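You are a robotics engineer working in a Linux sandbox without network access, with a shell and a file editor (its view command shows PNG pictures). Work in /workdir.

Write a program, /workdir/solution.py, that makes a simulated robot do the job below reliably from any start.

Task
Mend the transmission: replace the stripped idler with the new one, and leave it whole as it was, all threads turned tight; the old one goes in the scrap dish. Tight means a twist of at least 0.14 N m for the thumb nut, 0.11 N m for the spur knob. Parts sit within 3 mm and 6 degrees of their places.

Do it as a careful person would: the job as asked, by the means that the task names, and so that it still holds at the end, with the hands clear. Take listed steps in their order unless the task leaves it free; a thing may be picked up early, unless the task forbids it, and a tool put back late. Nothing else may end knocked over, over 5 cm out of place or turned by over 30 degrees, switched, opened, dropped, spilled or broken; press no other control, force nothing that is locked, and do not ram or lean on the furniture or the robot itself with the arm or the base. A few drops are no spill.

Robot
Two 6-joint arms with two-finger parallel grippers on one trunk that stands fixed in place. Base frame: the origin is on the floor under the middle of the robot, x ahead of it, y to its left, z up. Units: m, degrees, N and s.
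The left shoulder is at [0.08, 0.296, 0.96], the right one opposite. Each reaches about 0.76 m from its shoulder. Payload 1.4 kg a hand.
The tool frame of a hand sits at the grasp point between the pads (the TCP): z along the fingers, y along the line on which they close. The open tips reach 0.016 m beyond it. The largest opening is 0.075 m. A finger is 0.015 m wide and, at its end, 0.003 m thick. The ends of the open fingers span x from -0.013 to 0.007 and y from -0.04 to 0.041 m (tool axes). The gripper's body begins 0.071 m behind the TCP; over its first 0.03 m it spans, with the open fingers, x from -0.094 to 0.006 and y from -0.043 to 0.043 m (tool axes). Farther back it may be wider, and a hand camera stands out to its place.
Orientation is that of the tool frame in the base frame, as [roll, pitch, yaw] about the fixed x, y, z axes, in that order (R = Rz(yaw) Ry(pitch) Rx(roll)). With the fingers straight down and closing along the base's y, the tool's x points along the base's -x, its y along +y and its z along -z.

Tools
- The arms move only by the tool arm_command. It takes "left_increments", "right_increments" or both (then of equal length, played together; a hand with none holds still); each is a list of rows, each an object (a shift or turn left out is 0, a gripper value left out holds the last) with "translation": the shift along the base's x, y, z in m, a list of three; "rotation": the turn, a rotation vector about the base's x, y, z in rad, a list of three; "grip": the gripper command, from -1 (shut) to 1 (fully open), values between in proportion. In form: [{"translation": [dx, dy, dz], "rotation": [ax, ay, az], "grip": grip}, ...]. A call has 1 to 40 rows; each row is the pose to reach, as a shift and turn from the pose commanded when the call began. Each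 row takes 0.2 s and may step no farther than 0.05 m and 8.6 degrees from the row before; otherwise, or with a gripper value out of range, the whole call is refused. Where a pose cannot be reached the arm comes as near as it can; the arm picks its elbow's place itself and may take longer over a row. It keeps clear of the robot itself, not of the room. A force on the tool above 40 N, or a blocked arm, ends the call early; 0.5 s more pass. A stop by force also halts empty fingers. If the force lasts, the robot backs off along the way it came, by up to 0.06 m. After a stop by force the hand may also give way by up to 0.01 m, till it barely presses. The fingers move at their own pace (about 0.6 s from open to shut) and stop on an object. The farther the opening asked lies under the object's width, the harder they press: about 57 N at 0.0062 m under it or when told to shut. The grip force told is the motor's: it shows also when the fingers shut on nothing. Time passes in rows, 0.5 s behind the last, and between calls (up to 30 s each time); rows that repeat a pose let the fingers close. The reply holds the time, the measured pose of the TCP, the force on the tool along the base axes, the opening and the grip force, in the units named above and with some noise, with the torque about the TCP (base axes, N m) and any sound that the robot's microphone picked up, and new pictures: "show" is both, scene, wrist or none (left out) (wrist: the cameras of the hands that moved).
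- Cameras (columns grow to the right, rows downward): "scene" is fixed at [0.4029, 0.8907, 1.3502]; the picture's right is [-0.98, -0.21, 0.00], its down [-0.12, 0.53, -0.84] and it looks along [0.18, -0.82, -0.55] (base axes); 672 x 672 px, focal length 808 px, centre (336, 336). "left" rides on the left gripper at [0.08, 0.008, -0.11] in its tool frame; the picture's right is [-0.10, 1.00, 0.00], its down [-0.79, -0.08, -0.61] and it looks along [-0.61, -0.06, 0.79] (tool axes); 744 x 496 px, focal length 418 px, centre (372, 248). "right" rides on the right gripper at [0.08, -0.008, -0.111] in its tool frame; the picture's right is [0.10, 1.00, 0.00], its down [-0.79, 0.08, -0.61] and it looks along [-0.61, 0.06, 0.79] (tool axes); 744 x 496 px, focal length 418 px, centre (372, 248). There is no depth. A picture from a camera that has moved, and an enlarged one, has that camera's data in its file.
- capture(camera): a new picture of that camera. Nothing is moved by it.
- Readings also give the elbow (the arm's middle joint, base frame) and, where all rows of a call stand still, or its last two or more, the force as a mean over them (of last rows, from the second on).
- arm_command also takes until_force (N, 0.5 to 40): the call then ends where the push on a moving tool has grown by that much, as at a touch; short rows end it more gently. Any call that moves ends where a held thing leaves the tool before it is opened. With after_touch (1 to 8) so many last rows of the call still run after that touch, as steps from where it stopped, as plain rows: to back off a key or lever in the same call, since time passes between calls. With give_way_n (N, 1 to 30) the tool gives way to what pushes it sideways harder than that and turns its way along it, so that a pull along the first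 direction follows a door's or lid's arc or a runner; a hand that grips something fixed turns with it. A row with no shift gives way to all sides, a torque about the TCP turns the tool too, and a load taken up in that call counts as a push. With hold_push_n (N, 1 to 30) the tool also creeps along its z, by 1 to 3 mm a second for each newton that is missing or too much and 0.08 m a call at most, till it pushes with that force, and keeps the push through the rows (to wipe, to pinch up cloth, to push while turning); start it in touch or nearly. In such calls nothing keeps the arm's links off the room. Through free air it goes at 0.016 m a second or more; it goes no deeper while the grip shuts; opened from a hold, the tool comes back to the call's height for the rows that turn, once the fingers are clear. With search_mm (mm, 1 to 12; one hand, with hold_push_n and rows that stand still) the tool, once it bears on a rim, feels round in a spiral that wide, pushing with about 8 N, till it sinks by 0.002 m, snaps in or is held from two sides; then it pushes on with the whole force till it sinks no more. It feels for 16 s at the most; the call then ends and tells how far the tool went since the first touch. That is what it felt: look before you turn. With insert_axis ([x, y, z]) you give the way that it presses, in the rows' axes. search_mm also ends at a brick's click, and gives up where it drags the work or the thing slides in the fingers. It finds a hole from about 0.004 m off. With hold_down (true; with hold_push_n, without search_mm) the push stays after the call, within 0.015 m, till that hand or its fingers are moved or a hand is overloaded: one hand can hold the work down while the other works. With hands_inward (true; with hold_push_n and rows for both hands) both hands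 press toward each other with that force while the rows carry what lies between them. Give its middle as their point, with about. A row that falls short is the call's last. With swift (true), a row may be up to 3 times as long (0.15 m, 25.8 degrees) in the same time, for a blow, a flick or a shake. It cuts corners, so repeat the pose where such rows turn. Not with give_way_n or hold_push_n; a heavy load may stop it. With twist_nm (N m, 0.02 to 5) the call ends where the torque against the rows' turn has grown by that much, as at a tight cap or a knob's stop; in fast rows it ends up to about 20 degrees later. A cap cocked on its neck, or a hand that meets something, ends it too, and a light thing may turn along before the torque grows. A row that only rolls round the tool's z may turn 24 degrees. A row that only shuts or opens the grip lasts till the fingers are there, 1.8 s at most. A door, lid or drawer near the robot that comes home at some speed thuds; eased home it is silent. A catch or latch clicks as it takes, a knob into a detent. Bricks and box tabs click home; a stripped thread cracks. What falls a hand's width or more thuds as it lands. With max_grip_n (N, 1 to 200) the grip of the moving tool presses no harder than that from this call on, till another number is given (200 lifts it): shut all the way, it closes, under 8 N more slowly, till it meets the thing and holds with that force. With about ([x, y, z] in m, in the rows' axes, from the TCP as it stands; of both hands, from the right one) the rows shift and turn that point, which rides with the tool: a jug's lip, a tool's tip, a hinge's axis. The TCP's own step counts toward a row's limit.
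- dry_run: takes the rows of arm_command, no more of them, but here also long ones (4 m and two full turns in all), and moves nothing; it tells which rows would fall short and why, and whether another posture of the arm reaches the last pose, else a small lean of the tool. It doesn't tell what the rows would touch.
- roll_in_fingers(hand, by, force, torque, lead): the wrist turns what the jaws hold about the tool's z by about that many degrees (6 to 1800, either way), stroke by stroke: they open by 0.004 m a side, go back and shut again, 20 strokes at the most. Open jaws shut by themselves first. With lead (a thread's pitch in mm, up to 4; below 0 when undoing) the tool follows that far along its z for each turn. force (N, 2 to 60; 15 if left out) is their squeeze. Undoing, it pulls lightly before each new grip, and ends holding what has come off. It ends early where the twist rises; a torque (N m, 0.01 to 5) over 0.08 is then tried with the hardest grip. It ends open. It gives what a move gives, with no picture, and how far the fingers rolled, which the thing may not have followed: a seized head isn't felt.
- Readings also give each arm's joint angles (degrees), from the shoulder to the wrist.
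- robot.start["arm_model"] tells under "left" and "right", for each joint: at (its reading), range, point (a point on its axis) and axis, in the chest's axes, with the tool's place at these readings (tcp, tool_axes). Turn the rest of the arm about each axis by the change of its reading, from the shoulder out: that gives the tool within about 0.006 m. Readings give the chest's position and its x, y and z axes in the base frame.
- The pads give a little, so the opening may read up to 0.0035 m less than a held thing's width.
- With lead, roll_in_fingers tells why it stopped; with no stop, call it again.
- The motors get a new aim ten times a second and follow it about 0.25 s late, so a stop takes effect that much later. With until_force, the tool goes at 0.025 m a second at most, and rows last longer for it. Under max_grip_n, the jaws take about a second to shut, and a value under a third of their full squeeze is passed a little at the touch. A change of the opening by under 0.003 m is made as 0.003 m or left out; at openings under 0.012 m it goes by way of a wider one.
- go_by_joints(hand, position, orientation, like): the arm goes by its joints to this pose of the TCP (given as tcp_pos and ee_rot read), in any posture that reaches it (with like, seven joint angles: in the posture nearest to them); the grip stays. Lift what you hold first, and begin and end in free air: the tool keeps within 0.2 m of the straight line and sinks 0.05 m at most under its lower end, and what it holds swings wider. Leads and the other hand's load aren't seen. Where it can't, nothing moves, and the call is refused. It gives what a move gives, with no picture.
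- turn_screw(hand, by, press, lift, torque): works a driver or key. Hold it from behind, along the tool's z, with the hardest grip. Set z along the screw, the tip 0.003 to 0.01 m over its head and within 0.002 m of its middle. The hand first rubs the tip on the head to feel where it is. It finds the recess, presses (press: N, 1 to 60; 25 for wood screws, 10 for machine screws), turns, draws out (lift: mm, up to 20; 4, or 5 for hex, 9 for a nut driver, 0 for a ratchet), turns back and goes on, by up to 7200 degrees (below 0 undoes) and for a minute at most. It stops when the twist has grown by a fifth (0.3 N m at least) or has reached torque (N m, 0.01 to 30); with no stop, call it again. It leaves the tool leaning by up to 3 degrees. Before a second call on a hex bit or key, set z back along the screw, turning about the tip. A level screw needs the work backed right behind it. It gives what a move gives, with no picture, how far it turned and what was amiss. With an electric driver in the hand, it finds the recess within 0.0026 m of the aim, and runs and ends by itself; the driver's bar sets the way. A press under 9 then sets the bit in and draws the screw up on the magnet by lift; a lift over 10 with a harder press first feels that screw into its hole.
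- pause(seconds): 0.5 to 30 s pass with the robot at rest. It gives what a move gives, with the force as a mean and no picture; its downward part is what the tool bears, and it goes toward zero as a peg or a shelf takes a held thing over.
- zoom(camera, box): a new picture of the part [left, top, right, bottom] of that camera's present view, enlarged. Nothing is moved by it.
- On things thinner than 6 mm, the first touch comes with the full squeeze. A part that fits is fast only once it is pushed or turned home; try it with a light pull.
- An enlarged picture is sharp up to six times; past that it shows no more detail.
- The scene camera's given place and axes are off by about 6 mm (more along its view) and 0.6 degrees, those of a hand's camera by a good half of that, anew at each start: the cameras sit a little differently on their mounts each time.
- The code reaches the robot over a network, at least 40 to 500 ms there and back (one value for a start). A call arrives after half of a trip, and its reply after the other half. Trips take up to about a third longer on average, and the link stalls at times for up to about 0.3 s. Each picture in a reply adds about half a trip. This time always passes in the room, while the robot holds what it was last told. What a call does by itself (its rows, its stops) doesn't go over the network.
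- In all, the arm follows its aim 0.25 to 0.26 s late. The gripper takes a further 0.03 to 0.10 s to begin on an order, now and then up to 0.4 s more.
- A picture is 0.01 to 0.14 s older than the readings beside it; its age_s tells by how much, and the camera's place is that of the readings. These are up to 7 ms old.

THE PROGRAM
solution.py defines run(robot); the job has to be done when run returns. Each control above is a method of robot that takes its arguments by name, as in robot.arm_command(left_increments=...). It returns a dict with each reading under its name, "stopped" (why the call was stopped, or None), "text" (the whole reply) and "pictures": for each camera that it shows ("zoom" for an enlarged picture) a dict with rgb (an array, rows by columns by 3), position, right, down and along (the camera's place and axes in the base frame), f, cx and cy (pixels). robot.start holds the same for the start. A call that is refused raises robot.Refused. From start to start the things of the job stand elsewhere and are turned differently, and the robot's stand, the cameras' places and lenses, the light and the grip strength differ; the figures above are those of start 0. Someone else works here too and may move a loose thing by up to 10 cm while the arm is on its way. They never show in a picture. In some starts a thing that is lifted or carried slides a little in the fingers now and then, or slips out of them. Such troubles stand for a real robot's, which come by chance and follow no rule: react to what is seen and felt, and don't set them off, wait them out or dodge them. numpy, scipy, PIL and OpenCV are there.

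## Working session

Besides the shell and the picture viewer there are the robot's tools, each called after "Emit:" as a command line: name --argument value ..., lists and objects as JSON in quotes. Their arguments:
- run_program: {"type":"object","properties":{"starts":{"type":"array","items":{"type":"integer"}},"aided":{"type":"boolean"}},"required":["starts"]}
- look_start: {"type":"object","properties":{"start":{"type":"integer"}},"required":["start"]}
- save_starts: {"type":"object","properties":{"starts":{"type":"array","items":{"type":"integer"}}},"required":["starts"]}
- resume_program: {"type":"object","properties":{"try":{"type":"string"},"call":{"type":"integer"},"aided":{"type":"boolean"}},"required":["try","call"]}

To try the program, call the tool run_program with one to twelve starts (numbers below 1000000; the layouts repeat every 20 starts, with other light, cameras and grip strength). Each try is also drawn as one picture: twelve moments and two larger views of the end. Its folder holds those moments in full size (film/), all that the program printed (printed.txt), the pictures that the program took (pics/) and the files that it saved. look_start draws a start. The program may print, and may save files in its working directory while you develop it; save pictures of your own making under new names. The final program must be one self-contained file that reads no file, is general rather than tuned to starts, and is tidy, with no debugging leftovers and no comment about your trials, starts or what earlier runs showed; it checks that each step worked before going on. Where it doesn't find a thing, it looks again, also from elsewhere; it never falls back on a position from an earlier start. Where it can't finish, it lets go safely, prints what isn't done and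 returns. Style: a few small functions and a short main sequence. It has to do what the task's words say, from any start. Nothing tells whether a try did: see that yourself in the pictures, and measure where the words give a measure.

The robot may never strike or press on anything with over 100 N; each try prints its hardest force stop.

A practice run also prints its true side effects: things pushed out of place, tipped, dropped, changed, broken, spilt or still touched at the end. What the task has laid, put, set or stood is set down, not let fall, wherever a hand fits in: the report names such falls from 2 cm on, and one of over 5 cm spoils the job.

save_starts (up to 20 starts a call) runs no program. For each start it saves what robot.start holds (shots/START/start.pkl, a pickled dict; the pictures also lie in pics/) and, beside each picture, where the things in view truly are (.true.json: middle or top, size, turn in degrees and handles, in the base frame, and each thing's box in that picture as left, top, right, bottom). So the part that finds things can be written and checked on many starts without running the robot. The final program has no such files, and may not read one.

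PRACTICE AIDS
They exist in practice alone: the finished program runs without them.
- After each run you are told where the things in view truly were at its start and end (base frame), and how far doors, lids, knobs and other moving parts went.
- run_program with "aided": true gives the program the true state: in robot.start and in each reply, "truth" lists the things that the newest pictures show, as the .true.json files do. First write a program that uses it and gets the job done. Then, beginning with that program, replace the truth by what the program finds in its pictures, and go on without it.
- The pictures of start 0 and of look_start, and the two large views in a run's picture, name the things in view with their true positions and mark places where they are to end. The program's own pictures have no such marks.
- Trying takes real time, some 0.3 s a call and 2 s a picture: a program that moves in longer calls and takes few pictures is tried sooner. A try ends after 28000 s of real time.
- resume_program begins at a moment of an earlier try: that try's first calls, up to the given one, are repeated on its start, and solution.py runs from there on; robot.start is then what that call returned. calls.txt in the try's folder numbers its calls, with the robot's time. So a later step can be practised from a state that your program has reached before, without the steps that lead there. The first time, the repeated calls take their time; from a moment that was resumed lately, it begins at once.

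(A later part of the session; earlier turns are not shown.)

```bash
cd /workdir; cat dev/arm.py
```

```text
# ---------------------------------------------------------------- the arm

TABLE = 0.74  # a first guess at the table's height; the gearbox gives the true one
OPEN = 0.075
TRUNK = 0.175  # how far ahead the trunk stands out above the table, with a margin
NEAREST = 0.235  # how far ahead the tool has room to lean and turn
STIFFNESS = np.array([80, 80, 80, 30, 10, 10])  # of the joints, in N m per rad
GRASP = np.array([-0.5, 0, 10.5]) * MM  # the middle of the pads' ends, in the tool's axes
# A finger's contour as its camera sees it, and its root, in the tool's axes with y counted from the pad.
FINGER = np.array([(-31, 0, -18.8), (-24.5, 0, -8.5), (-19, 0, .3), (-9.5, 0, 11.6), (-5, 0, 15.8), (5, 0, 16),
                   (5, 3.1, 16), (5, 7.5, -9), (5, 13.8, -25.6), (5, 20.4, -42)]) * MM
ROOT = np.array([(-60, 0, -60), (5, 26, -58)]) * MM
BODY = np.array([(x, y, -55) for x in (-94, -69, -44, -19, 6) for y in range(-90, 91, 15)]) * MM
CAMERA = np.array([(x, y, -90) for x in range(20, 111, 15) for y in range(-30, 31, 15)]) * MM


def hand_at(point, yaw, lean):
    """The tool's pose with its pads on a point, its fingers leaning forward about their closing line."""
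    axes = turn(Z * np.radians(yaw)) @ turn(Y * np.radians(180 - lean))
    return pose(point - axes @ GRASP, axes)


def increment(start, end):
    way = gap(start, end)
    return {'translation': way[:3].tolist(), 'rotation': way[3:].tolist()}


def finger_edges(width):
    rows = []
    for side in (-1, 1):
        line = (FINGER + Y * width / 2) * (1, side, 1)
        for a, b in zip(line, line[1:]):
            count, way = int(norm(b - a) / (0.8 * MM)), side * (b - a) / norm(b - a)
            rows += [[*(a + (b - a) * (i + .5) / count), *way, 1, 0, 0] for i in range(count)]
    return np.array(rows)


class Arm:
    """One arm, with what its camera has shown of the joints' errors. Its poses are true ones, not readings."""

    def __init__(self, robot, side):
        self.robot, self.side = robot, side
        model, chest = robot.start['arm_model'][side], np.array(robot.start['chest position'])
        self.joints = [i for i, axis in enumerate(model['axis']) if any(axis)]
        self.rest, self.limits = (np.radians(model[key])[self.joints] for key in ('at', 'range'))
        self.points, self.axes = np.array(model['point'])[self.joints] + chest, np.array(model['axis'])[self.joints]
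        self.rest_pose = pose(model['tcp'] + chest, Rotation.from_matrix(np.transpose(model['tool_axes'])).as_matrix())
        self.errors, self.box, self.lessons = np.zeros(6), pose(TABLE * Z), 0
        self.doubt = np.diag(np.r_[np.full(6, 0.03), 0.05, 0.05, 0.02, 0.1] ** 2)
        self.part, self.held, self.lean, self.caution = None, None, 0, 0.
        self.note(robot.start)
        self.command, self.aim = self.read, self.tool
        picture = Picture(robot.start['pictures'][side])
        self.f, self.size = picture.f, np.array(picture.free.shape[::-1])
        self.mount = inv(self.read) @ picture.pose
        self.lens, self.knows_lens = self.mount, False
        self.find_lens(picture)

    def note(self, reply):
        self.reply = reply  # dev
        read = {key[len(self.side) + 1:]: value for key, value in reply.items() if key.startswith(self.side)}
        self.read = pose(read['tcp_pos'], Rotation.from_euler('xyz', read['ee_rot'], degrees=True).as_matrix())
        self.posture, self.angles = list(read['joint angles']), np.radians(read['joint angles'])[self.joints]
        self.width, self.push, self.twist = read['grip_width'], read['wrist_force'][2], read['ft_torque'][2]

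    def forward(self, angles):
        """The tool's pose in the base frame at these joint angles, and how it moves with each."""
        chain, points, axes = np.eye(4), [], []
        for point, axis, angle in zip(self.points, self.axes, angles - self.rest):
            points.append(apply(chain, point))
            axes.append(chain[:3, :3] @ axis)
            chain = chain @ pose(point, turn(axis * angle)) @ pose(-point)
        tool = chain @ self.rest_pose
        return tool, np.c_[np.cross(axes, tool[:3, 3] - points), axes].T

    def solve(self, target):
        """Joint angles for a pose, and whether they get there."""
        angles, scale = self.rest.copy(), np.repeat([1, 0.2], 3)
        for _ in range(20):
            tool, rate = self.forward(angles)
            miss, rate = gap(tool, self.box @ target) * scale, rate * scale[:, None]
            if norm(miss) < 1e-4:
                break
            step = np.linalg.solve(rate.T @ rate + 1e-4 * np.eye(6), rate.T @ miss)
            angles = np.clip(angles + step / max(1, 2 * abs(step).max()), *self.limits.T)
        return angles, norm(miss) < 1e-3

    def bend(self, target):
        """The elbow's angle in a pose; the arm is straight at about 14 degrees."""
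        return np.degrees(self.solve(target)[0][2])

    def reaches(self, target, bend=42):
        """Whether the arm takes a pose well clear of the trunk, with its elbow bent and room left at each joint."""
        points = apply(self.box @ target, [(0, 0, 0), (0.11, 0, -0.12), (-0.094, 0.06, -0.07), (-0.094, -0.06, -0.07)])
        if (points[:, 0] - [NEAREST, *np.where(points[1:, 2] < 0.89, TRUNK, 0.135)]).min() < self.caution:
            return False
        angles, solved = self.solve(target)
        room = np.minimum(angles - self.errors - self.limits[:, 0], self.limits[:, 1] - angles + self.errors)
        return solved and room.min() > np.radians(5) + 2 * self.caution and angles[2] > np.radians(bend)

    def could_run(self, *targets):
        """Whether the robot tells that the arm would get through these poses."""
        if not all(self.solve(target)[1] for target in targets):
            return False
        rows = [increment(self.command, self.order(target, 0)) for target in targets]
        return 'fall short' not in self.robot.dry_run(**{self.side + '_increments': rows})['text']

    @property
    def tool(self):
        correction = self.forward(self.angles + self.errors)[0] @ inv(self.forward(self.angles)[0])
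        return inv(self.box) @ correction @ self.read

    @property
    def load(self):
        return self.tool @ self.held

    def order(self, target, press):
        """The pose to command so that the tool truly gets to the target, and presses straight down there (N)."""
        angles = self.solve(target)[0]
        tool, rate = self.forward(angles)
        return self.forward(angles - self.errors - press * rate[2] / STIFFNESS)[0] @ inv(tool) @ self.box @ target

    def go(self, *steps, speed=1., press=0., **options):
        """Runs through steps, each a pose for the tool or an opening of the jaws. True if twist_nm ended them."""
        rows, last = [], self.command
        for step in steps:
            if np.ndim(step):
                way, self.aim = gap(last, self.order(step, press)), step
                count = int(max(norm(way[:3]) / 0.04 / speed, norm(way[3:]) / 0.145)) + 1
                rows += [(moved(last, way * (i + 1) / count), {}) for i in range(count)]
                last = rows[-1][0]
            else:
                rows.append((last, {'grip': 2 * step / OPEN - 1}))
        for first in range(0, len(rows), 40):
            batch = rows[first:first + 40]
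            increments = [{**increment(self.command, at), **more} for at, more in batch]
            reply = self.robot.arm_command(**{self.side + '_increments': increments}, **options)
            self.note(reply)
            self.command = batch[-1][0]
            if reply['stopped'] or 'out of reach' in reply['text']:
                self.command, self.aim = self.read, self.tool
                if 'torque grew' in reply['text']:
                    return True
                self.caution += 0 if reply['stopped'] else 8 * MM
                raise Mishap(f'the {self.side} arm ' + (reply['stopped'] or 'fell short'))
        if self.part and self.is_empty():
            raise Mishap(f'the {self.part.name} is not in the fingers')
        return False

    def is_empty(self):
        return self.width < (4 * MM if self.part.dropped else 0.6 * self.part.width)

    def anchor(self):
        """Commands the present aim outright, so that later increments count from a known pose."""
        angles = Rotation.from_matrix(self.command[:3, :3]).as_euler('xyz', degrees=True)
        self.note(self.robot.go_by_joints(hand=self.side, position=self.command[:3, 3].tolist(),
                                          orientation=angles.tolist(), like=self.posture))

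    def settle(self, target, within=MM, tries=12, axes=(1, 1, 0.6)):
        """Nudges the aim until the tool is at the target despite sag and friction, or is held up by something."""
        for _ in range(tries):
            miss = gap(self.tool, target) * (*axes, 1, 1, 1)
            if norm(miss * np.repeat([1, 0.04], 3)) < within or norm(gap(self.aim, target)[:3]) > 0.016:
                break
            self.go(moved(self.aim, 0.55 * gap(self.tool, target) * (*np.sign(axes), 1, 1, 1)))

    def shoot(self, around, radius):
        if around is None:
            return Picture(self.robot.capture(camera=self.side)['pictures'][self.side])
        point = apply(inv(self.tool @ self.lens), around)
        half = self.size * np.clip(self.f * radius / point[2] / self.size[1], 1 / 12, 1 / 2)
        middle = np.clip(self.f * point[:2] / point[2] + self.size / 2, half, self.size - half)
        box = np.r_[middle - half, middle + half].round().astype(int)
        return Picture(self.robot.zoom(camera=self.side, box=box.tolist())['pictures']['zoom'])

    def look(self, around=None, radius=None):
        """A picture from the hand's camera at rest, enlarged around a point if one is given, with the hand masked."""
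        picture = self.shoot(around, radius)
        for _ in range(4):
            if norm(gap(self.read @ self.mount, picture.pose)[:3]) < 1.5 * MM:
                break
            say('swing', gap(self.read @ self.mount, picture.pose)[:3] * 1e3)  # dev
            self.note(self.robot.pause(seconds=0.5))
            picture = self.shoot(around, radius)
        self.read = picture.pose @ inv(self.mount)
        if around is None and not self.knows_lens:
            self.find_lens(picture)
        picture.pose = self.tool @ self.lens
        picture.hide(apply(inv(self.lens), BODY))
        for side in (-1, 1):
            picture.hide(apply(inv(self.lens), (np.vstack([FINGER, ROOT]) + Y * self.width / 2) * (1, side, 1)))
        return picture

    def find_lens(self, picture):
        """Learns from the fingers' contours where the camera truly sits on the hand."""
        view, share = fit(picture, lambda view: finger_edges(self.width), [inv(self.lens)], GRASP, (4 * MM, 0.001), 40)
        if share > 0.8:
            self.lens, self.knows_lens = inv(view), True

    def learn(self, seen):
        """Updates the joints' errors and the gearbox's pose from where the gearbox seems to be."""
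        tool = self.box @ self.tool
        miss = gap(tool, self.box @ inv(seen) @ self.tool)
        rate = np.zeros((6, 10))
        rate[:, :6] = self.forward(self.angles + self.errors)[1]
        rate[:3, 6:9], rate[:, 9] = -np.eye(3), -np.r_[np.cross(Z, (tool - self.box)[:3, 3]), Z]
        doubt = self.doubt + np.diag(np.r_[np.full(6, 0.003), np.zeros(4)] ** 2)
        gain = doubt @ rate.T @ inv(rate @ doubt @ rate.T + np.diag(np.repeat([0.2 * MM, 0.002], 3) ** 2))
        step, self.doubt = gain @ miss, doubt - gain @ rate @ doubt
        self.errors, self.box = self.errors + step[:6], moved(self.box, np.r_[step[6:9], Z * step[9]])
        self.lessons += 1
```

```bash
cd /workdir; sed -n 1,450p dev/job.py
```

```text
# ---------------------------------------------------------------- the bench: getting about and finding things

CARRY = 0.105  # the pads' height at which a held part clears the gearbox
LEANS = (20, 25, 15, 30, 10, 35)
CELL = 5 * MM
GRID = np.stack(np.meshgrid(np.arange(-0.3, 0.2, CELL), np.arange(-0.4, 0.4, CELL), [0.], indexing='ij'), -1)[:, :, 0]
STATIONS = np.array([(x, y, TABLE) for x in (0.44, 0.3, 0.58, 0.22) for y in (0.15, -0.08, 0.36, -0.3)])  # base frame
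AROUND = np.vstack([np.eye(3), -np.eye(3)])
SIGHT_LINE = np.array([0, -0.28, 1])  # the camera's ray through the part of its picture that the fingers leave free


class Bench:
    def __init__(self, robot):
        self.left, self.right = self.arms = Arm(robot, 'left'), Arm(robot, 'right')
        self.active = self.right
        self.parts, self.dish = make_parts(), Dish('scrap dish')
        self.bare = np.zeros(GRID.shape[:2], bool)

    def gearbox(self):
        return BASE + [solid for part in self.parts if part.fitted for solid in part.placed()]

    def loose(self, *but):
        apart = (*but, self.left.part, self.right.part)
        return [thing for thing in (*self.parts, self.dish)
                if thing.place is not None and not thing.fitted and thing not in apart]

    def solids(self, *but):
        return self.gearbox() + [solid for thing in self.loose(*but) for solid in thing.placed()]

    def holder(self, part):
        return next((arm for arm in self.arms if arm.part is part), None)


def raised(hand, height=CARRY):
    return shifted(hand, Z * max(0, height - apply(hand, GRASP)[2]))


def off_trunk(arm, hand):
    """The pose, moved ahead if it is high and would bring the hand against the trunk."""
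    return shifted(hand, X * max(0, NEAREST - (arm.box @ hand)[0, 3])) if apply(hand, GRASP)[2] > 0.06 else hand


def roomy(arm, hand):
    """The pose, kept off the trunk and near enough for the elbow to stay bent: a straight arm swings and jams."""
    hand = off_trunk(arm, hand)
    inward = (apply(inv(arm.box), arm.points[0]) - hand[:3, 3]) * (1, 1, 0)
    nearer = (shifted(hand, by * inward / norm(inward)) for by in np.arange(0, 0.05, 2 * MM))
    return next((near for near in nearer if arm.bend(near) > 38), hand)


def lift(arm, height=CARRY, speed=0.15):
    arm.go(roomy(arm, raised(arm.aim, height)), speed=speed)


def can_work(arm, hand, bend=42):
    return arm.reaches(hand, bend) and arm.reaches(raised(hand), bend - 14)


def can_just_work(arm, hand):
    """Whether the robot itself finds a pose in reach, with some play, and the camera is ahead of the trunk there."""
    sides = (shifted(hand, np.array([side, 0, -1]) * (5 * MM + arm.caution)) for side in (-1, 1))
    way = roomy(arm, raised(arm.aim)), off_trunk(arm, raised(hand)), shifted(hand, 0.03 * Z)
    return (arm.box @ hand @ arm.lens)[0, 3] > TRUNK and arm.could_run(*way, *sides)


def travel(arm, target, *first):
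    """Goes to a pose at the height for carrying, turning the wrist the way that it has room for."""
    start, end = raised(arm.aim), raised(target)
    half = (spin_of(end) - spin_of(start)) / 2
    near, far = turned(start, start[:3, 3], half), turned(end, end[:3, 3], -half)
    start, *onward = (roomy(arm, hand) for hand in (start, moved(near, gap(near, far) / 2), end, target))
    arm.go(start, *first, *onward)


def rest(arm):
    travel(arm, inv(arm.box) @ hand_at(np.array([0.29, 0.45 if arm.side == 'left' else -0.45, TABLE + 0.2]), 0, 12))


def use(bench, arm):
    """Takes the other arm out of the way."""
    if bench.active is not arm:
        rest(bench.active)
        bench.active = arm
    return arm


def easy_yaws(arm, point, yaws=None):
    """Yaws for the hand at a point, the easiest for the arm first."""
    way = point - apply(inv(arm.box), arm.points[0])
    bearing = np.degrees(np.arctan2(way[1], way[0]))
    return sorted((yaw for yaw in yaws or range(-120, 121, 15) if abs(yaw - bearing) < 115),
                  key=lambda yaw: abs(yaw - 0.7 * bearing))


def viewpoint(arm, point, distance):
    """A pose from which the arm's camera sees a point of the table, or None."""
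    for leans, yaw in product(((12, 20, 30, 3), (-12, -25)), easy_yaws(arm, point)[:9]):
        for lean in leans:
            hand = hand_at(np.zeros(3), yaw, lean)
            hand = shifted(hand, point - apply(hand @ arm.lens, distance * SIGHT_LINE / norm(SIGHT_LINE)))
            if apply(hand, GRASP)[2] >= CARRY and arm.reaches(hand):
                return hand
    return None


def hide(picture, points):
    picture.hide(apply(inv(picture.pose), points))


def hide_lookalikes(bench, picture, thing):
    for other in (*bench.parts, bench.dish):
        if other is not thing and other.colour == thing.colour and other.place is not None:
            hide(picture, apply(other.place, other.corners))
    if thing.colour == WHITE:
        hide(picture, np.vstack([solid.corners() for solid in SHAFT]))


def hide_held(arm, picture, corners, margin):
    hide(picture, apply(arm.load, [corner + side for corner in corners for side in AROUND * margin]))


def sight(bench, arm):
    """Takes a picture. Where it shows the gearbox, the arm learns from it where its hand truly is."""
    picture = arm.look()
    if arm.part:
        hide_held(arm, picture, arm.part.corners, (18 if arm.part.dropped else 6) * MM)
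    if picture.shows(picture.project(apply(inv(picture.pose), BASE[2].corners()))).mean() > 0.2:
        spread, search = ((0.02, 0.06), 0.12) if arm.lessons < 2 else ((4 * MM, 0.015), 8 * MM)
        seen, share = locate(picture, bench.gearbox(), [np.eye(4)], spread, search)
        if share > 0.6:
            arm.learn(seen)
            picture.pose = arm.tool @ arm.lens
    return picture


def glimpse(bench, arm):
    """Has the arm learn from the little of the gearbox that shows past a large part in its hand."""
    picture = arm.look()
    for solid in arm.part.solids:
        hide_held(arm, picture, solid.corners(), 2.5 * MM)
    seen, share = locate(picture, bench.gearbox(), [np.eye(4)], (4 * MM, 0.015), 8 * MM)
    say('load before', arm.load[:3, 3] * 1e3, err(arm, arm.part, arm.load))  # dev
    if share > 0.9:
        arm.learn(seen)
    say('load after', round(share * 100), arm.load[:3, 3] * 1e3, err(arm, arm.part, arm.load))  # dev


def clearance(things):
    """How far each point of the grid lies from these things."""
    return np.min([np.ones(GRID.shape[:2]), *(norm(GRID - t.place[:3, 3], axis=-1) - t.radius for t in things)], axis=0)


def scan(bench, arm):
    """Takes a picture and notes where it shows bare table. A part that lies there for now takes nothing from that."""
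    picture = sight(bench, arm)
    pixels = picture.project(apply(inv(picture.pose), GRID))
    steep = norm((GRID - picture.pose[:3, 3])[..., :2], axis=-1) < 1.8 * picture.pose[2, 3]
    wood = cv2.medianBlur((picture.colours() == WOOD).astype(np.uint8), 5)
    bare = (picture.sample(wood, pixels) > 0) | bench.bare & (clearance(bench.loose(bench.dish)) < 0.015)
    bench.bare = np.where(picture.shows(pixels) & steep, bare, bench.bare)
    return picture


def scan_at(bench, arm, point, distance):
    """Goes to scan a point of the table, if the arm can."""
    view = viewpoint(arm, np.array(point), distance)
    if view is None:
        return None
    travel(use(bench, arm), view)
    return scan(bench, arm)


def find_gearbox(bench):
    arm, spur = use(bench, bench.left), bench.parts[1]
    for station in STATIONS:
        view = viewpoint(arm, apply(inv(arm.box), station), 0.36)
        if view is None:
            continue
        travel(arm, view)
        picture = arm.look()
        for point in blobs(picture, spur.colour, spur.seat[2, 3], spur.radius, on_wood=False):
            guesses = [pose(point) @ spin(yaw) @ pose(-spur.seat[:3, 3] * (1, 1, 0)) for yaw in range(0, 360, 15)]
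            seen, share = locate(picture, bench.gearbox(), guesses, (0.01, 0.05), 0.015)
            if share > 0.7:
                level = levelled(seen)
                arm.box, arm.aim = arm.box @ level, inv(level) @ arm.aim
                arm.learn(inv(level) @ seen)
                return
    raise Mishap('the gearbox was not found')


def survey(bench):
    """Has both arms look at the gearbox and at the table about it from several sides."""
    left, right = bench.arms
    for point in ((-0.02, 0.16, 0), (-0.08, 0.03, 0)):
        scan_at(bench, left, point, 0.33)
    for point, yaw in (((-0.05, 0, 0.11), -20), ((0, 0.03, 0.11), -70)):
        for hand in [hand for lean in LEANS if left.reaches(hand := hand_at(np.array(point), yaw, lean))][:1]:
            travel(use(bench, left), hand)
            scan(bench, left)
    right.box, right.doubt[6:, 6:] = left.box, left.doubt[6:, 6:]
    right.aim = right.tool
    for distance in (0.5, 0.42, 0.34, 0.26):
        scan_at(bench, right, (0, -0.04, 0), distance)


def spins(place, period, step):
    """Guesses at the turn of a thing that is the same again after its period."""
    return [place @ spin(angle) for angle in np.arange(-period / 2, period / 2 - 0.1, step)] if period else [place]


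def shows_face(picture, place):
    """Whether a nut at this place shows its plain top, and not the collar of its underside."""
    lightness = picture.sample(picture.features[..., 0], picture.project(apply(inv(picture.pose) @ place, Nut.face)))
    return np.median(np.ptp(lightness, axis=0)) < 0.3


def inspect(arm, part, guess, spread, search, ground=WOOD, hidden=()):
    """The pose of a part from an enlarged picture, or None."""
    picture = arm.look(apply(guess, 0.7 * part.height * Z), part.radius + search + 4 * MM)
    for solid in hidden:
        hide(picture, solid.corners())
    pitch = part.teeth and 360 / part.teeth
    place, share = locate(picture, part.detail, spins(guess, pitch, pitch / 6), spread, search, ground)
    if share < part.likeness or isinstance(part, Nut) and not shows_face(picture, place):
        return None
    if isinstance(part, Spur):
        bore = locate(picture, HEXAGON, spins(place, 60, 10), (0.2 * MM, 0.03), 0.3 * MM)[0]
        place = place @ spin(spin_of(inv(place) @ bore))
    return place


def spot(bench, arm, picture, thing):
    """Notes where the picture shows a loose thing, and tells whether it does."""
    hide(picture, BASE[0].corners())
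    hide(picture, np.vstack([solid.corners() for solid in bench.gearbox()[2:]]))
    hide_lookalikes(bench, picture, thing)
    turns = [spin(angle) for angle in (range(-90, 90, 12) if thing.oblong else [0])]
    before = spin(0 if thing.place is None else spin_of(thing.place))
    fits = [locate(picture, thing.solids, [pose(point) @ before @ more for more in turns], (6 * MM, 0.04),
                   0.6 * thing.radius) for point in blobs(picture, thing.colour, 0.7 * thing.height, thing.radius)]
    for place, share in sorted(fits, key=lambda found: -found[1]):
        if share > 0.55 and (thing.oblong or inspect(arm, thing, place, (6 * MM, 0.04), 4 * MM) is not None):
            top = picture.project(apply(inv(picture.pose) @ place, thing.height * Z))
            thing.place = pose(picture.at_height(top, thing.height) * (1, 1, 0)) @ spin(spin_of(place))
            return True
    return False


def tour(bench, start):
    """A point of the table and then all stations, the nearest to it first."""
    stations = [apply(inv(bench.left.box), station) * (1, 1, 0) for station in STATIONS]
    return sorted([start, *stations], key=lambda point: norm(point - start))


def search(bench, thing, spot=spot):
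    """Looks for a loose thing where it was last, then from station to station."""
    last = np.array([-0.05, -0.15, 0]) if thing.place is None else thing.place[:3, 3] * (1, 1, 0)
    for point in tour(bench, last):
        for arm in sorted(bench.arms, key=lambda arm: arm is not bench.active):
            picture = scan_at(bench, arm, point, 0.33)
            if picture and spot(bench, arm, picture, thing):
                say('found', thing.name, thing.place[:3, 3] * 1e3, spin_of(thing.place), tilt_of(thing.place), err(bench, thing))  # dev
                return
            if picture:
                break
    thing.dropped = True
    raise Mishap(f'the {thing.name} was not found')


# ---------------------------------------------------------------- choosing how to hold

def is_clear(arm, hand, opening, solids):
    """Whether the open hand and its camera's view of the pads stay clear of some solids."""
    outline = np.vstack([finger_edges(opening)[::4, :3], BODY, CAMERA, np.linspace(GRASP, arm.lens[:3, 3], 30)[4:]])
    return not any(solid.covers(apply(hand, outline), 5 * MM) for solid in solids)


def stances(bench, ways, part, point, yaws=None, test=can_work, but=None):
    """Yields for each way (arm, lean) that has one a pose in which it holds the part with its foot on the point."""
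    solids = bench.solids(part, but)
    for arm, lean in ways:
        for yaw in yaws or easy_yaws(arm, point)[:11]:
            hand = hand_at(point + part.grasp, yaw, lean)
            if is_clear(arm, hand, part.opening, solids) and test(arm, hand):
                yield arm, lean, hand
                break


def best_stances(bench, takers, *where, **more):
    """Easy stances, first those of the takers and with a well bent elbow; failing these, one at the edge of reach."""
    easy = [(arm, lean) for lean in (*LEANS, 40) for arm in bench.arms if (arm, lean) not in takers]
    edge = [(arm, lean) for lean in (0, -15, -30, -35, -40, 40, 10, 30, 45) for arm in bench.arms]
    found = stances(bench, takers + easy, *where, **more)
    return (sorted(found, key=lambda stance: (stance[:2] not in takers, stance[0].bend(stance[2]) < 50))
            or list(islice(stances(bench, edge, *where, test=can_just_work, **more), 1)))


def grip_yaws(part):
    """The yaws from which a part with flats can be gripped, first the one that keeps its turn. Else None."""
    if part.period < 60:
        return None
    steps = sorted(range(-120, 121, part.period) if part.period < 360 else [0], key=abs)
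    return [(spin_of(part.place) + part.yaws[0] + step + 180) % 360 - 180 for step in steps]


def seat_yaws(arm, lean, part, bend=42):
    return [yaw for yaw in part.yaws if can_work(arm, hand_at(apply(part.seat, part.grasp), yaw, lean), bend)]


def fitters(bench, part):
    """The ways (arm, lean) to work on the part at its seat, the best first."""
    for bend in (42, 40, 38, 36):
        counts = {lean: min(len(seat_yaws(bench.left, lean, part, bend)), 8) for lean in LEANS}
        if any(counts.values()):
            return [(bench.left, lean) for lean in sorted(LEANS, key=lambda lean: -counts[lean])
                    if counts[lean] > 0.6 * max(counts.values())]
    raise Mishap(f'the seat of the {part.name} is out of reach')


def room(bench):
    """How far each point of the grid lies from all that is not bare table."""
    free = cv2.distanceTransform(np.pad(bench.bare, 1).astype(np.uint8), cv2.DIST_L2, 5)[1:-1, 1:-1] * CELL
    return np.minimum(free, clearance(bench.loose()))


def parking(bench, arm, part, takers):
    """A cell of the grid where the held part has room and one of the takers can reach it, and a yaw for the hand."""
    best = (-0.1, 0.05, 0) if takers[0][0] is arm else apply(inv(arm.box), (0.33, 0, TABLE))
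    backward = part.oblong and arm.held[1, 0] < 0  # then it is turned far, to be taken from its other end next
    for margin in (25 * MM, 12 * MM):
        cells = [tuple(3 * cell) for cell in np.argwhere(room(bench)[::3, ::3] > part.radius + margin)]
        for cell in sorted(cells, key=lambda cell: norm(GRID[cell] - best)):
            yaws = easy_yaws(arm, GRID[cell])[::-1] if backward else None
            for *_, hand in stances(bench, [(arm, arm.lean)], part, GRID[cell], yaws):
                if any(stances(bench, takers[:3], part, GRID[cell])):
                    return cell, spin_of(hand)
    return None, None


# ---------------------------------------------------------------- picking up and setting down

SHUT = 0.


def ease(arm):
    """Takes most of the pressure off the fingers, short of lifting them."""
    arm.go(shifted(arm.aim, 0.8 * (arm.tool - arm.aim)[2, 3] * Z))


def close_in(arm, hand, on_face=False):
    """Lowers the open fingers about a part, on a gear until their tips rest on its face."""
    above = shifted(hand, 0.013 * Z)
    arm.go(above)
    arm.settle(above, 1.3 * MM)
    arm.go(shifted(arm.aim, -0.013 * Z), speed=0.15)
    arm.settle(hand, tries=8, axes=(1, 1, 0 if on_face else 0.6))
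    if on_face:
        arm.go(shifted(arm.aim, -7 * MM * Z), speed=0.1)
        ease(arm)


def grip(arm, part, place):
    """Shuts the fingers on a part that stands at this place."""
    arm.go(SHUT, max_grip_n=50)
    say('grip', part.name, arm=arm)  # dev
    if abs(arm.width - part.width) > 2.5 * MM:
        raise Mishap(f'the fingers missed the {part.name}')
    held = inv(arm.tool) @ place
    arm.part, arm.held = part, shifted(held, -Y * apply(held, part.grasp)[1])


def check_grip(arm):
    """Looks how the part now sits in the fingers, and tells whether that is about as it was gripped."""
    for slide in (0, 7 * MM, 14 * MM):
        place = inspect(arm, arm.part, shifted(arm.load, -slide * Z), (2 * MM, 0.05), 6 * MM, GREY)
        if place is not None:
            say('in hand', arm.part.name, slide * 1e3, gap(arm.load, place) * [1e3, 1e3, 1e3, 57.3, 57.3, 57.3], err(arm, arm.part, place))  # dev
            arm.held = inv(arm.tool) @ place
            return not slide
    say('MISHAP? not made out in hand', arm.part.name)  # dev
    return False


def release(arm):
    part, arm.part = arm.part, None
    arm.go(arm.aim, arm.aim, max(part.opening, arm.width + 8 * MM))
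    arm.go(shifted(arm.aim, 0.03 * Z))


def carrying(arm, place, yaw, period=0):
    """The tool's pose, at about this yaw, that has the held part at a place, but for a turn by its period."""
    angle = yaw - spin_of(place @ inv(arm.held))
    angle = (angle + 180) % 360 - 180
    return place @ spin(round(angle / period) * period if period else angle) @ inv(arm.held)


def pick(bench, part, takers):
    """Picks a part off the table. If it is no longer where it was, it is only looked for."""
    choices = best_stances(bench, takers, part, part.place[:3, 3], grip_yaws(part))
    if not choices and isinstance(part, Spur):  # the fingers can also turn it until they have its flats
        choices = best_stances(bench, takers, part, part.place[:3, 3])
    if not choices:
        return turn_over(bench, part)
    arm, arm.lean, hand = choices[0]
    say('pick', part.name, arm.side, arm.lean, spin_of(hand))  # dev
    travel(use(bench, arm), shifted(hand, 0.03 * Z), part.opening)
    place = inspect(arm, part, part.place, (4 * MM, 0.02), 0.012)
    if place is None:
        return search(bench, part)
    say('seen', part.name, gap(part.place, place) * [1e3, 1e3, 1e3, 57.3, 57.3, 57.3], err(arm, part, place))  # dev
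    yaw = spin_of(hand) + (spin_of(inv(part.place) @ place) if grip_yaws(part) else 0)
    place = levelled(place, place[2, 3])
    close_in(arm, hand_at(apply(place, part.grasp), yaw, arm.lean), part.teeth)
    grip(arm, part, place)
    arm.go(roomy(arm, shifted(arm.aim, 0.03 * Z)))


def hover(bench, arm, place, yaw):
    """Brings the held part above a place, and gives a picture from there."""
    travel(arm, shifted(carrying(arm, place, yaw), 0.06 * Z))
    check_grip(arm)
    return scan(bench, arm)


def lower(arm, place, yaw):
    """Lowers the held part toward a place until it is borne, and tells whether that was about there."""
    arm.go(shifted(carrying(arm, place, yaw), 0.012 * Z), speed=0.4)
    heights, push = [arm.load[2, 3] - place[2, 3]], arm.push
    while (len(heights) < 4 or heights[-4] - heights[-1] > 2.5 * MM) and heights[-1] > -0.02 and arm.push < push + 11:
        arm.go(shifted(arm.aim, -4 * MM * Z), speed=0.07)
        heights.append(arm.load[2, 3] - place[2, 3])
    ease(arm)
    say('down', arm.part.name, arm.load[:3, 3] * 1e3, np.array(heights) * 1e3, arm=arm)  # dev
    return -0.02 < heights[-1] < 0.012


def set_down(arm, place, yaw):
    if not lower(arm, place, yaw):
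        raise Mishap(f'the {arm.part.name} did not come to rest where it should')
    arm.part.place = levelled(arm.load, place[2, 3])
    release(arm)


def park(bench, part, takers):
    """Sets the held part on the table, at a place that a last look shows to be bare."""
    arm = use(bench, bench.holder(part))
    for station in tour(bench, np.array([-0.1, 0.2, 0])):
```

```bash
cd /workdir; sed -n 450,893p dev/job.py
```

```text
    for station in tour(bench, np.array([-0.1, 0.2, 0])):
        cell, yaw = parking(bench, arm, part, takers)
        if cell is None:
            scan_at(bench, arm, station, 0.33)
            continue
        hover(bench, arm, pose(GRID[cell]), yaw)
        say('park', part.name, GRID[cell] * 1e3, yaw, room(bench)[cell] * 1e3)  # dev
        if room(bench)[cell] > part.radius + 8 * MM:
            return set_down(arm, pose(GRID[cell]), yaw)
    raise Mishap(f'no room was found for the {part.name}')


# ---------------------------------------------------------------- a part that was dropped

PERCHES = np.array([(x, y, 15 if x else 42) for x in (-32, 0, 32) for y in range(-90, 91, 36)]) * MM  # on the gearbox
ALL_LEANS = range(-30, 41, 10)
MEETING = np.array([0.5, 0, TABLE + 0.25])  # where a part passes from hand to hand, in the base frame


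def rests(part):
    """The ways in which a part may have come to lie, as rotations."""
    def tipped(tilts, step):
        return [turn(apply(spin(way), X * np.radians(tilt))) for way, tilt in product(range(0, 360, step), tilts)]
    if part.oblong:
        return [tip @ spin(spin_of(part.place) + yaw)[:3, :3]
                for yaw, tip in product(range(-90, 90, 18), [np.eye(3), *tipped([30], 45)])]
    return [np.eye(3), turn(X * np.pi), *tipped(part.tilts, 30)]


def rested(bench, eye, part, place):
    """The pose, near this one along the line of sight, in which the part rests on the table or the gearbox, or None."""
    def is_free(place):
        points = apply(place, [part.middle, *part.corners])
        return points[:, 2].min() > 0 and not any(solid.covers(points, -MM) for solid in solids)
    if abs(place[2, 2]) < 0.95 and apply(place, part.middle)[2] > 0.04 and not part.oblong:
        return None  # a round part on its side would roll off from up there
    solids, ray, doubt = bench.gearbox(), apply(place, part.middle) - eye, max(0.25 * MM / part.radius, 6 * MM)
    places = [shifted(place, ray * rise / ray[2]) for rise in np.arange(-doubt, doubt, MM)]
    resting = [upper for under, upper in zip(places, places[1:]) if is_free(upper) and not is_free(under)]
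    perched = part.oblong and norm(place[:2, 3]) < 0.15 and is_free(place)
    return min(resting, key=lambda other: norm(other - place), default=place if perched else None)


def make_out(bench, arm, part, guesses, least=18, ranges=(0.6,)):
    """Yields poses near the guesses in which the part may lie, each with how much of a new picture it explains."""
    picture = arm.look(apply(guesses[0], part.middle), 8 * part.radius)
    hide_lookalikes(bench, picture, part)
    for place, first in product(guesses, ranges):
        for reach in (first, 0.1):
            place, share = locate(picture, part.solids, [place], (0.01, 0.3), reach * part.radius, SHINY)
        score = (share - 0.4) * len(seen_edges(picture, inv(picture.pose) @ place, part.solids, SHINY))
        if share > 0.55 and score > least:
            yield place, score


def hints(bench, picture, part):
    """Yields points at which a dropped part may show: by its shape on the gearbox, elsewhere by its colour."""
    yield from (apply(part.seat, part.middle) + side * Y for side in ((0, -0.07, 0.07) if part.oblong else (0,)))
    for perch in [] if part.oblong else PERCHES:
        guesses = [pose(perch, rest) @ pose(-part.middle) for rest in rests(part)[:2]]
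        place, share = locate(picture, part.solids, guesses, (0.01, 0.05), 0.022, SHINY)
        if share > 0.65:
            yield apply(place, part.middle)
    hide_lookalikes(bench, picture, part)
    for solid in bench.gearbox() if part.colour in (WHITE, BLACK) else []:
        hide(picture, solid.corners())
    yield from (point + 0.01 * Z for point in blobs(picture, part.colour, 0.01, part.radius, False) if point[0] < 0.1)


def spot_dropped(bench, arm, picture, part):
    """Notes where the picture shows a part, on its post or lying anyhow, and tells whether it does."""
    tint, fits = (picture.colours() == part.colour).astype(np.float32), []
    for point in hints(bench, picture, part):
        ray = (point - picture.pose[:3, 3]) / (point - picture.pose[:3, 3])[2]
        guesses = [pose(point + rise * ray, rest) @ pose(-part.middle) for rise in (0, 0.02) for rest in rests(part)]
        for seen, score in make_out(bench, arm, part, guesses, 70 if part.oblong else 18):
            inner = picture.project(apply(inv(picture.pose) @ seen, [(part.corners + part.middle) / 2]))
            place = rested(bench, picture.pose[:3, 3], part, seen)
            if place is not None and picture.sample(tint, inner).mean() > 0.3:
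                fits.append((place, score * (1 + 0.25 * place[:2, 2] @ part.place[:2, 2])))
    say('fits', *[f'{apply(f[0], part.middle) * 1e3} {tilt_of(f[0]):.0f} {f[1]:.0f};' for f in sorted(fits, key=lambda f: -f[1])[:5]])  # dev
    part.place = max(fits, key=lambda found: found[1], default=[part.place])[0]
    return bool(fits)


def is_capsized(part):
    return isinstance(part, Cover) and tilt_of(part.place) > 90


def shows_hollow(arm, cover):
    """Whether the cover is darker inside its rim than on its ears, as it is when it lies upside down."""
    def lightness(points):
        pixels = picture.project(apply(inv(picture.pose) @ cover.place, points))
        return np.median(picture.sample(picture.features[..., 0], pixels[None, picture.shows(pixels)]))
    picture = arm.look(apply(cover.place, cover.middle), cover.radius)
    say('hollow', 100 * lightness(cover.inside) / lightness(cover.ears))  # dev
    return lightness(cover.inside) < 0.83 * lightness(cover.ears)


def is_deceptive(arm, part):
    """Whether a part that seems upright lies upside down. The cover and the nuts have much the same outline then."""
    if isinstance(part, Nut) and tilt_of(part.place) < 12:
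        return inspect(arm, part, part.place, (4 * MM, 0.04), 4 * MM, SHINY) is None
    return isinstance(part, Cover) and shows_hollow(arm, part)


def body_grip(part, yaw, lean):
    """The tool's pose that has the pads on the widest of a part, however that lies."""
    return raised(hand_at(apply(part.place, part.middle), yaw, lean), 10 * MM)


def best_turn(bench, part, opening):
    """An arm, a yaw and a lean to take the part with, and the lean that then has it nearest to upright or level."""
    def badness(plan):
        yaw, lean, then = plan
        held = inv(body_grip(part, yaw, lean)) @ part.place
        askew, strain = abs(held[1, 2]) * norm(held[1, :2]), abs(lean - 20) + abs(then - 20) + abs(yaw) / 3
        return abs(tilt_of(body_grip(part, yaw, then) @ held) - 180 * is_capsized(part)) + 100 * askew + 0.1 * strain
    yaws = [(spin_of(part.place) + side) % 360 - 180 for side in (90, 270)] if part.oblong else range(-120, 121, 10)
    plans = [min(product([yaw], [lean], ALL_LEANS), key=badness) for yaw in yaws for lean in ALL_LEANS]
    in_dish = bench.dish.placed()[0].covers(apply(part.place, [part.middle]), 0)
    solids = bench.solids(part, bench.dish if in_dish else None)
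    for slack, (yaw, lean, then), arm in product((0, 0.008, 0.025), sorted(plans, key=badness), bench.arms):
        hand = body_grip(part, yaw, lean)
        if is_clear(arm, shifted(hand, slack * Z), opening, solids) and can_work(arm, hand):
            return arm, yaw, lean, then
    raise Mishap(f'the {part.name} is out of reach')


def cradle(arm, part, held):
    """Notes a part that sits anyhow in the fingers as held by what it would stand on. Gives its pose on that foot."""
    hand = hand_at(np.zeros(3), 0, arm.lean)
    lying = hand @ held
    foot = levelled(lying @ pose(part.middle), apply(lying, part.corners)[:, 2].min())
    arm.part, arm.held = part, inv(hand) @ foot
    return inv(foot) @ lying


def drawn_back(hand, by=0.07):
    return hand @ pose(-by * Z)


def pass_on(giver, taker, hand, place):
    """Has the taker grip, with its tool at about this pose, what the giver holds out. Gives its pose in the hand."""
    part = giver.part
    taker.go(drawn_back(hand))
    seen, share = locate(taker.look(), part.solids, [place], (6 * MM, 0.06), 0.02, SHINY)
    say('across', share, gap(place, seen) * [1e3, 1e3, 1e3, 57.3, 57.3, 57.3], err(giver, part, seen))  # dev
    if share > 0.55:
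        hand, place = shifted(hand, apply(seen, part.middle) - apply(place, part.middle)), seen
    taker.go(drawn_back(hand, 0.04))
    taker.settle(drawn_back(hand, 0.04), 2 * MM)
    taker.go(drawn_back(taker.aim, -0.04), speed=0.2)
    grip(taker, part, place)
    giver.part, held = None, taker.held
    cradle(taker, part, held)
    taker.look()  # dev
    giver.go(OPEN, drawn_back(giver.aim), speed=0.4)
    return held


def roll_over(bench, arm, held):
    """Has the other hand take the cover by its end, roll it half round and give it back. Gives its pose in the hand."""
    cover, (helper, side) = arm.part, (bench.right, 1) if arm is bench.left else (bench.left, -1)
    frame = inv(arm.box) @ pose(MEETING) @ spin(-125 * side) @ pose(rotation=turn(side * X * np.pi / 2))
    ready = {one: inv(arm.box) @ hand_at(MEETING + (-0.1, 0.2 * way, 0), -30 * way, 20)
             for one, way in zip(bench.arms, (1, -1))}
    travel(arm, ready[arm])
    try:
        travel(helper, ready[helper], OPEN)
        arm.go(frame @ hand_at(np.zeros(3), 0, arm.lean))
        place = arm.tool @ held
        end = frame @ hand_at(apply(inv(frame) @ place, cover.middle) + 0.031 * X, 180, 90)
        held = pass_on(arm, helper, end, place)
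        helper.go(*(end @ spin(side * angle) for angle in range(0, 181, 30)))
        place, arm.lean = helper.tool @ held, 20
        return pass_on(helper, arm, frame @ hand_at(apply(inv(frame) @ place, cover.grasp), 0, arm.lean), place)
    finally:
        bench.active, empty = (helper, arm) if helper.part else (arm, helper)
        empty.go(OPEN, drawn_back(empty.aim, 0.03), ready[empty], speed=0.6)
        rest(empty)
        bench.active.go(ready[bench.active], speed=0.6)


def turn_over(bench, part):
    """Takes a part that is hard to get at, and puts it where there is room, as upright as the hands can get it."""
    opening = min(part.girth + 16 * MM, OPEN)
    arm, yaw, lean, arm.lean = best_turn(bench, part, opening)
    part.dropped = True
    say('turn over', part.name, arm.side, yaw, lean, arm.lean)  # dev
    travel(use(bench, arm), shifted(body_grip(part, yaw, lean), 0.04 * Z), opening)
    fits = list(make_out(bench, arm, part, [part.place], ranges=(0.1, 0.25, 0.6)))
    if not fits:
        raise Mishap(f'the {part.name} does not show from close by')
    part.place = max(fits, key=lambda found: found[1])[0]
    say('close up', apply(part.place, part.middle) * 1e3, tilt_of(part.place), [round(f[1]) for f in fits], err(bench, part))  # dev
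    close_in(arm, shifted(body_grip(part, yaw, lean), 4 * MM * Z), on_face=True)
    arm.go(SHUT, max_grip_n=50)
    say('body grip', arm=arm)  # dev
    held = inv(arm.tool) @ part.place
    lying = cradle(arm, part, held)
    lift(arm, CARRY + 0.025, speed=0.3)
    if is_capsized(part):
        lying = cradle(arm, part, roll_over(bench, arm, held))
    park(bench, part, fitters(bench, part))
    part.place = part.place @ lying


def rescue(bench, part):
    """Finds a dropped part, and turns it over unless it stands on its post or on the table."""
    search(bench, part, spot_dropped)
    if is_deceptive(bench.active, part):
        part.place = part.place @ pose(part.middle, turn(Y * np.pi)) @ pose(-part.middle)
    tilt = tilt_of(part.place)
    if tilt < 12 and norm(gap(part.seat, part.place)[:2]) < 5 * MM:
        part.place, part.fitted, part.dropped = shifted(part.seat, Z * max(above_seat(part), 2 * PLAY)), True, False
    elif tilt < 12 and part.place[2, 3] < 4 * MM:
        part.place, part.dropped = levelled(part.place), False
    elif tilt > 110 and isinstance(part, Spur):
        raise Mishap(f'the {part.name} lies upside down, and is too flat to be turned over')
    else:
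        turn_over(bench, part)


# ---------------------------------------------------------------- taking off

PITCH, THREAD = 1 * MM, 6 * MM
PLAY = 2.5 * MM  # a part that seems no higher than this above its seat is on it


def above_seat(part):
    return part.place[2, 3] - part.seat[2, 3]


def look_at_post(bench, arm, part):
    """Tells whether a fitted part shows on its post, and notes how high it sits."""
    sight(bench, arm)
    truths(part.name[-3:])  # dev
    for guess in (part.place, *(shifted(part.seat, rise * MM * Z) for rise in (0, 7, 14, 21))):
        place = inspect(arm, part, guess, (2 * MM, 0.02), 5 * MM, GREY, SHAFT if isinstance(part, Idler) else ())
        if place is not None and norm(gap(part.seat, place)[:2]) < 5 * MM:
            eye = (arm.tool @ arm.lens)[:3, 3]
            ray, post = apply(place, part.height * Z) - eye, part.seat[:3, 3] - eye
            height = ray[2] * (post[:2] @ ray[:2]) / (ray[:2] @ ray[:2]) - post[2] - part.height
            say('height', part.name, height * 1e3, (place[:3, 3] - part.seat[:3, 3]) * 1e3)  # dev
            part.place = shifted(part.seat, Z * (height if height > PLAY else 0))
            return True
    say('height: not seen', part.name)  # dev
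    return False


def take_hold(bench, part, way):
    """Grips a fitted part, ready to turn it left (way 1) or right (-1). Gives the arm and the turn's end yaws."""
    arm, lean = fitters(bench, part)[0]
    use(bench, arm).lean = lean
    yaws = (seat_yaws(arm, lean, part) or part.yaws)[::way]
    say('take hold', part.name, arm.lean, yaws)  # dev
    travel(arm, hand_at(apply(part.place, part.grasp) + 0.025 * Z, yaws[0], lean), part.opening)
    seen = look_at_post(bench, arm, part)
    close_in(arm, hand_at(apply(part.place, part.grasp), yaws[0], lean), part.teeth)
    part.fitted = seen
    grip(arm, part, part.place)
    part.fitted = True
    return arm, yaws[0], yaws[-1]


def arc(point, start, end, lean):
    return [hand_at(point, yaw, lean) for yaw in np.linspace(start, end, int(abs(end - start) / 8) + 2)[1:]]


def stroke(arm, part, first, last, **options):
    """Turns the gripped part along its thread, and tells whether twist_nm ended that."""
    stopped = arm.go(*arc(apply(part.place, part.grasp), first, last, arm.lean), **options)
    height = above_seat(part) + PITCH * (spin_of(arm.tool) - first) / 360
    part.place = shifted(part.seat, Z * np.clip(height, 0, THREAD))
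    return stopped


def swing_back(arm, part, yaw):
    """Opens the fingers, turns them back about the part and grips it again."""
    point, arm.part = apply(part.place, part.grasp), None
    arm.go(arm.aim, arm.aim, part.opening, *arc(point, spin_of(arm.aim), yaw, arm.lean))
    arm.settle(hand_at(point, yaw, arm.lean), 1.5 * MM, tries=3)
    grip(arm, part, part.place)


def comes_off(arm, part):
    """Pulls lightly on the gripped part, and tells whether it follows. If not, it is pressed back on its thread."""
    aim = arm.aim
    for _ in range(3):
        arm.go(shifted(aim, 8 * MM * Z), press=-6, speed=0.3)
        say('pull', (arm.load - part.place)[2, 3] * 1e3, arm=arm)  # dev
        if (arm.load - part.place)[2, 3] > 7 * MM:
            return True
        arm.go(aim, press=4, speed=0.3)
        say('back', (arm.load - part.place)[2, 3] * 1e3, arm=arm)  # dev
        if (arm.load - part.place)[2, 3] < 1.2 * MM:  # any higher, it has come free late and stands on the post's tip
            break
    return False


def unscrew(arm, part, first, last):
    for _ in range(int(2 * THREAD / PITCH * 360 / (last - first))):
        stroke(arm, part, first, last, press=2)
        if above_seat(part) > THREAD - 0.01 * MM and comes_off(arm, part):
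            return
        swing_back(arm, part, first)
    raise Mishap(f'the {part.name} does not come off')


def take_off(bench, part):
    arm, first, last = take_hold(bench, part, 1)
    if part.twist:
        unscrew(arm, part, first, last)
    part.fitted = False
    arm.go(raised(arm.aim, part.post + part.grasp[2] + 0.01), speed=0.15)
    lift(arm)


def fetch(bench, part, takers):
    """Gets the part into the hand of one of the takers (arm, lean), by way of the table if need be."""
    for _ in range(12):
        arm = bench.holder(part)
        if arm and (arm, arm.lean) in takers and not part.dropped:
            checkpoint(bench, 'holding ' + part.name)  # dev
            return use(bench, arm)
        if arm:
            park(bench, part, takers)
        elif part.fitted:
            take_off(bench, part)
        elif part.dropped:
            rescue(bench, part)
        else:
            pick(bench, part, takers)
    raise Mishap(f'the {part.name} could not be picked up')


def lay_aside(bench, part):
    takers = fitters(bench, part)
    fetch(bench, part, takers)
    park(bench, part, takers)


def scrap(bench, part):
    dish = bench.dish
    search(bench, dish)
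    floor = pose(dish.place[:3, 3] + 4 * MM * Z)
    hands = {(arm, lean): hand for arm, lean, hand in best_stances(bench, [], part, floor[:3, 3], but=dish)}
    if not hands:
        raise Mishap(f'the {dish.name} is out of reach')
    arm = fetch(bench, part, list(hands))
    yaw = spin_of(hands[arm, arm.lean])
    guesses = [dish.place @ spin(angle) for angle in (0, -6, 6)]
    place, share = locate(hover(bench, arm, floor, yaw), dish.solids, guesses, (6 * MM, 0.04), 0.02)
    say('dish', share, gap(dish.place, place)[:3] * 1e3)  # dev
    if share < 0.55:
        raise Mishap(f'the {dish.name} is no longer where it was')
    set_down(arm, shifted(floor, gap(dish.place, place)[:3]), yaw)
    if inspect(arm, part, part.place, (4 * MM, 0.02), 0.012, RED) is None:
        raise Mishap(f'the {part.name} does not show in the {dish.name}')


# ---------------------------------------------------------------- putting on

def feel_home(bench, arm, hand):
    """Lowers the held part until the tool is at this pose. Where it is borne too early, it feels about in a spiral.

    The part is turned to and fro all the while, so that friction lets it slide.
    """
    part, stuck, height = arm.part, 0, arm.tool[2, 3] - hand[2, 3]
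    for k in range(36):
        turns = stuck // 2
        offset = 0.55 * MM * np.sqrt(turns) * np.array([np.cos(2.4 * turns), np.sin(2.4 * turns), 0])
        aim = moved(arm.aim, 0.6 * gap(arm.tool, shifted(hand, offset)))
        aim[2, 3] = arm.tool[2, 3] - (1 if stuck else 5) * MM
        rocking = [turned(aim, arm.load[:3, 3], side * part.rock) for side in (1, -1)]
        arm.go(*rocking, aim, speed=0.1, press=5 if stuck else 0)
        before = arm.load[:3, 3]  # dev
        if part.twist or stuck:
            (glimpse if part.oblong else sight)(bench, arm)
        last, height = height, arm.tool[2, 3] - hand[2, 3]
        say('  feel', k, stuck, before * 1e3, arm.load[:3, 3] * 1e3, height * 1e3, arm=arm)  # dev
        if last - height < MM:
            if stuck and height < 2 * MM and norm(gap(arm.tool, hand)[:2]) < 3.5 * MM:
                arm.go(aim)
                return
            stuck += 1
    raise Mishap(f'the {part.name} does not go home')


def put_on(bench, part):
    arm = fetch(bench, part, fitters(bench, part))
    yaws = seat_yaws(arm, arm.lean, part) or part.yaws
    home = shifted(part.seat, THREAD * Z) if part.twist else part.seat

    def over(height, aside=0.):
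        return carrying(arm, shifted(home, (0, aside, height - home[2, 3])), yaws[len(yaws) // 2], part.period)
    beside = [hand for side in (-1, 1) if part.oblong and arm.reaches(hand := shifted(over(0.085), side * 0.07 * X))]
    for hand in (*beside[:1], over(0.085)):  # from right above, the cover hides the gearbox
        travel(arm, hand)
        sight(bench, arm)
    if not check_grip(arm):
        park(bench, part, fitters(bench, part))
        raise Mishap(f'the {part.name} did not sit well in the fingers')
    if isinstance(part, Idler):  # on its way down it has to pass the shaft
        arm.go(over(0.06, -2.5 * MM))
        arm.settle(over(0.06, -2.5 * MM), 1.5 * MM)
    arm.go(shifted(arm.aim, Z * (part.post + 6 * MM - arm.load[2, 3])), speed=0.15)
    (glimpse if part.oblong else sight)(bench, arm)
    arm.settle(over(part.post + 4 * MM))
    checkpoint(bench, 'over ' + part.name)  # dev
    feel_home(bench, arm, over(home[2, 3]))
    part.fitted, part.place = True, home
    release(arm)
    if not look_at_post(bench, arm, part):
        part.place = shifted(home, 2 * PLAY * Z)
    if not is_on(part):
        raise Mishap(f'the {part.name} is not on its seat')


def is_on(part):
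    return part.fitted and above_seat(part) < PLAY + (THREAD if part.twist else 0)


def tighten(bench, part):
    """Turns a part down its thread until it has borne its twist in two strokes running."""
    arm, first, last = take_hold(bench, part, -1)
    stops = 0
    for _ in range(int(2 * THREAD / PITCH * 360 / (first - last))):
        stops = stops + 1 if stroke(arm, part, first, last, press=3, twist_nm=part.twist) else 0
        say('stroke', stops, spin_of(arm.tool), part.place[2, 3] * 1e3, arm=arm)  # dev
        if stops == 2:
            break
        swing_back(arm, part, first)
    release(arm)
    if stops < 2 or not look_at_post(bench, arm, part) or above_seat(part) > PLAY:
        raise Mishap(f'the {part.name} does not get tight on its seat')


def refit(bench, part):
    if not is_on(part):
        put_on(bench, part)
    if part.twist:
        tighten(bench, part)
```

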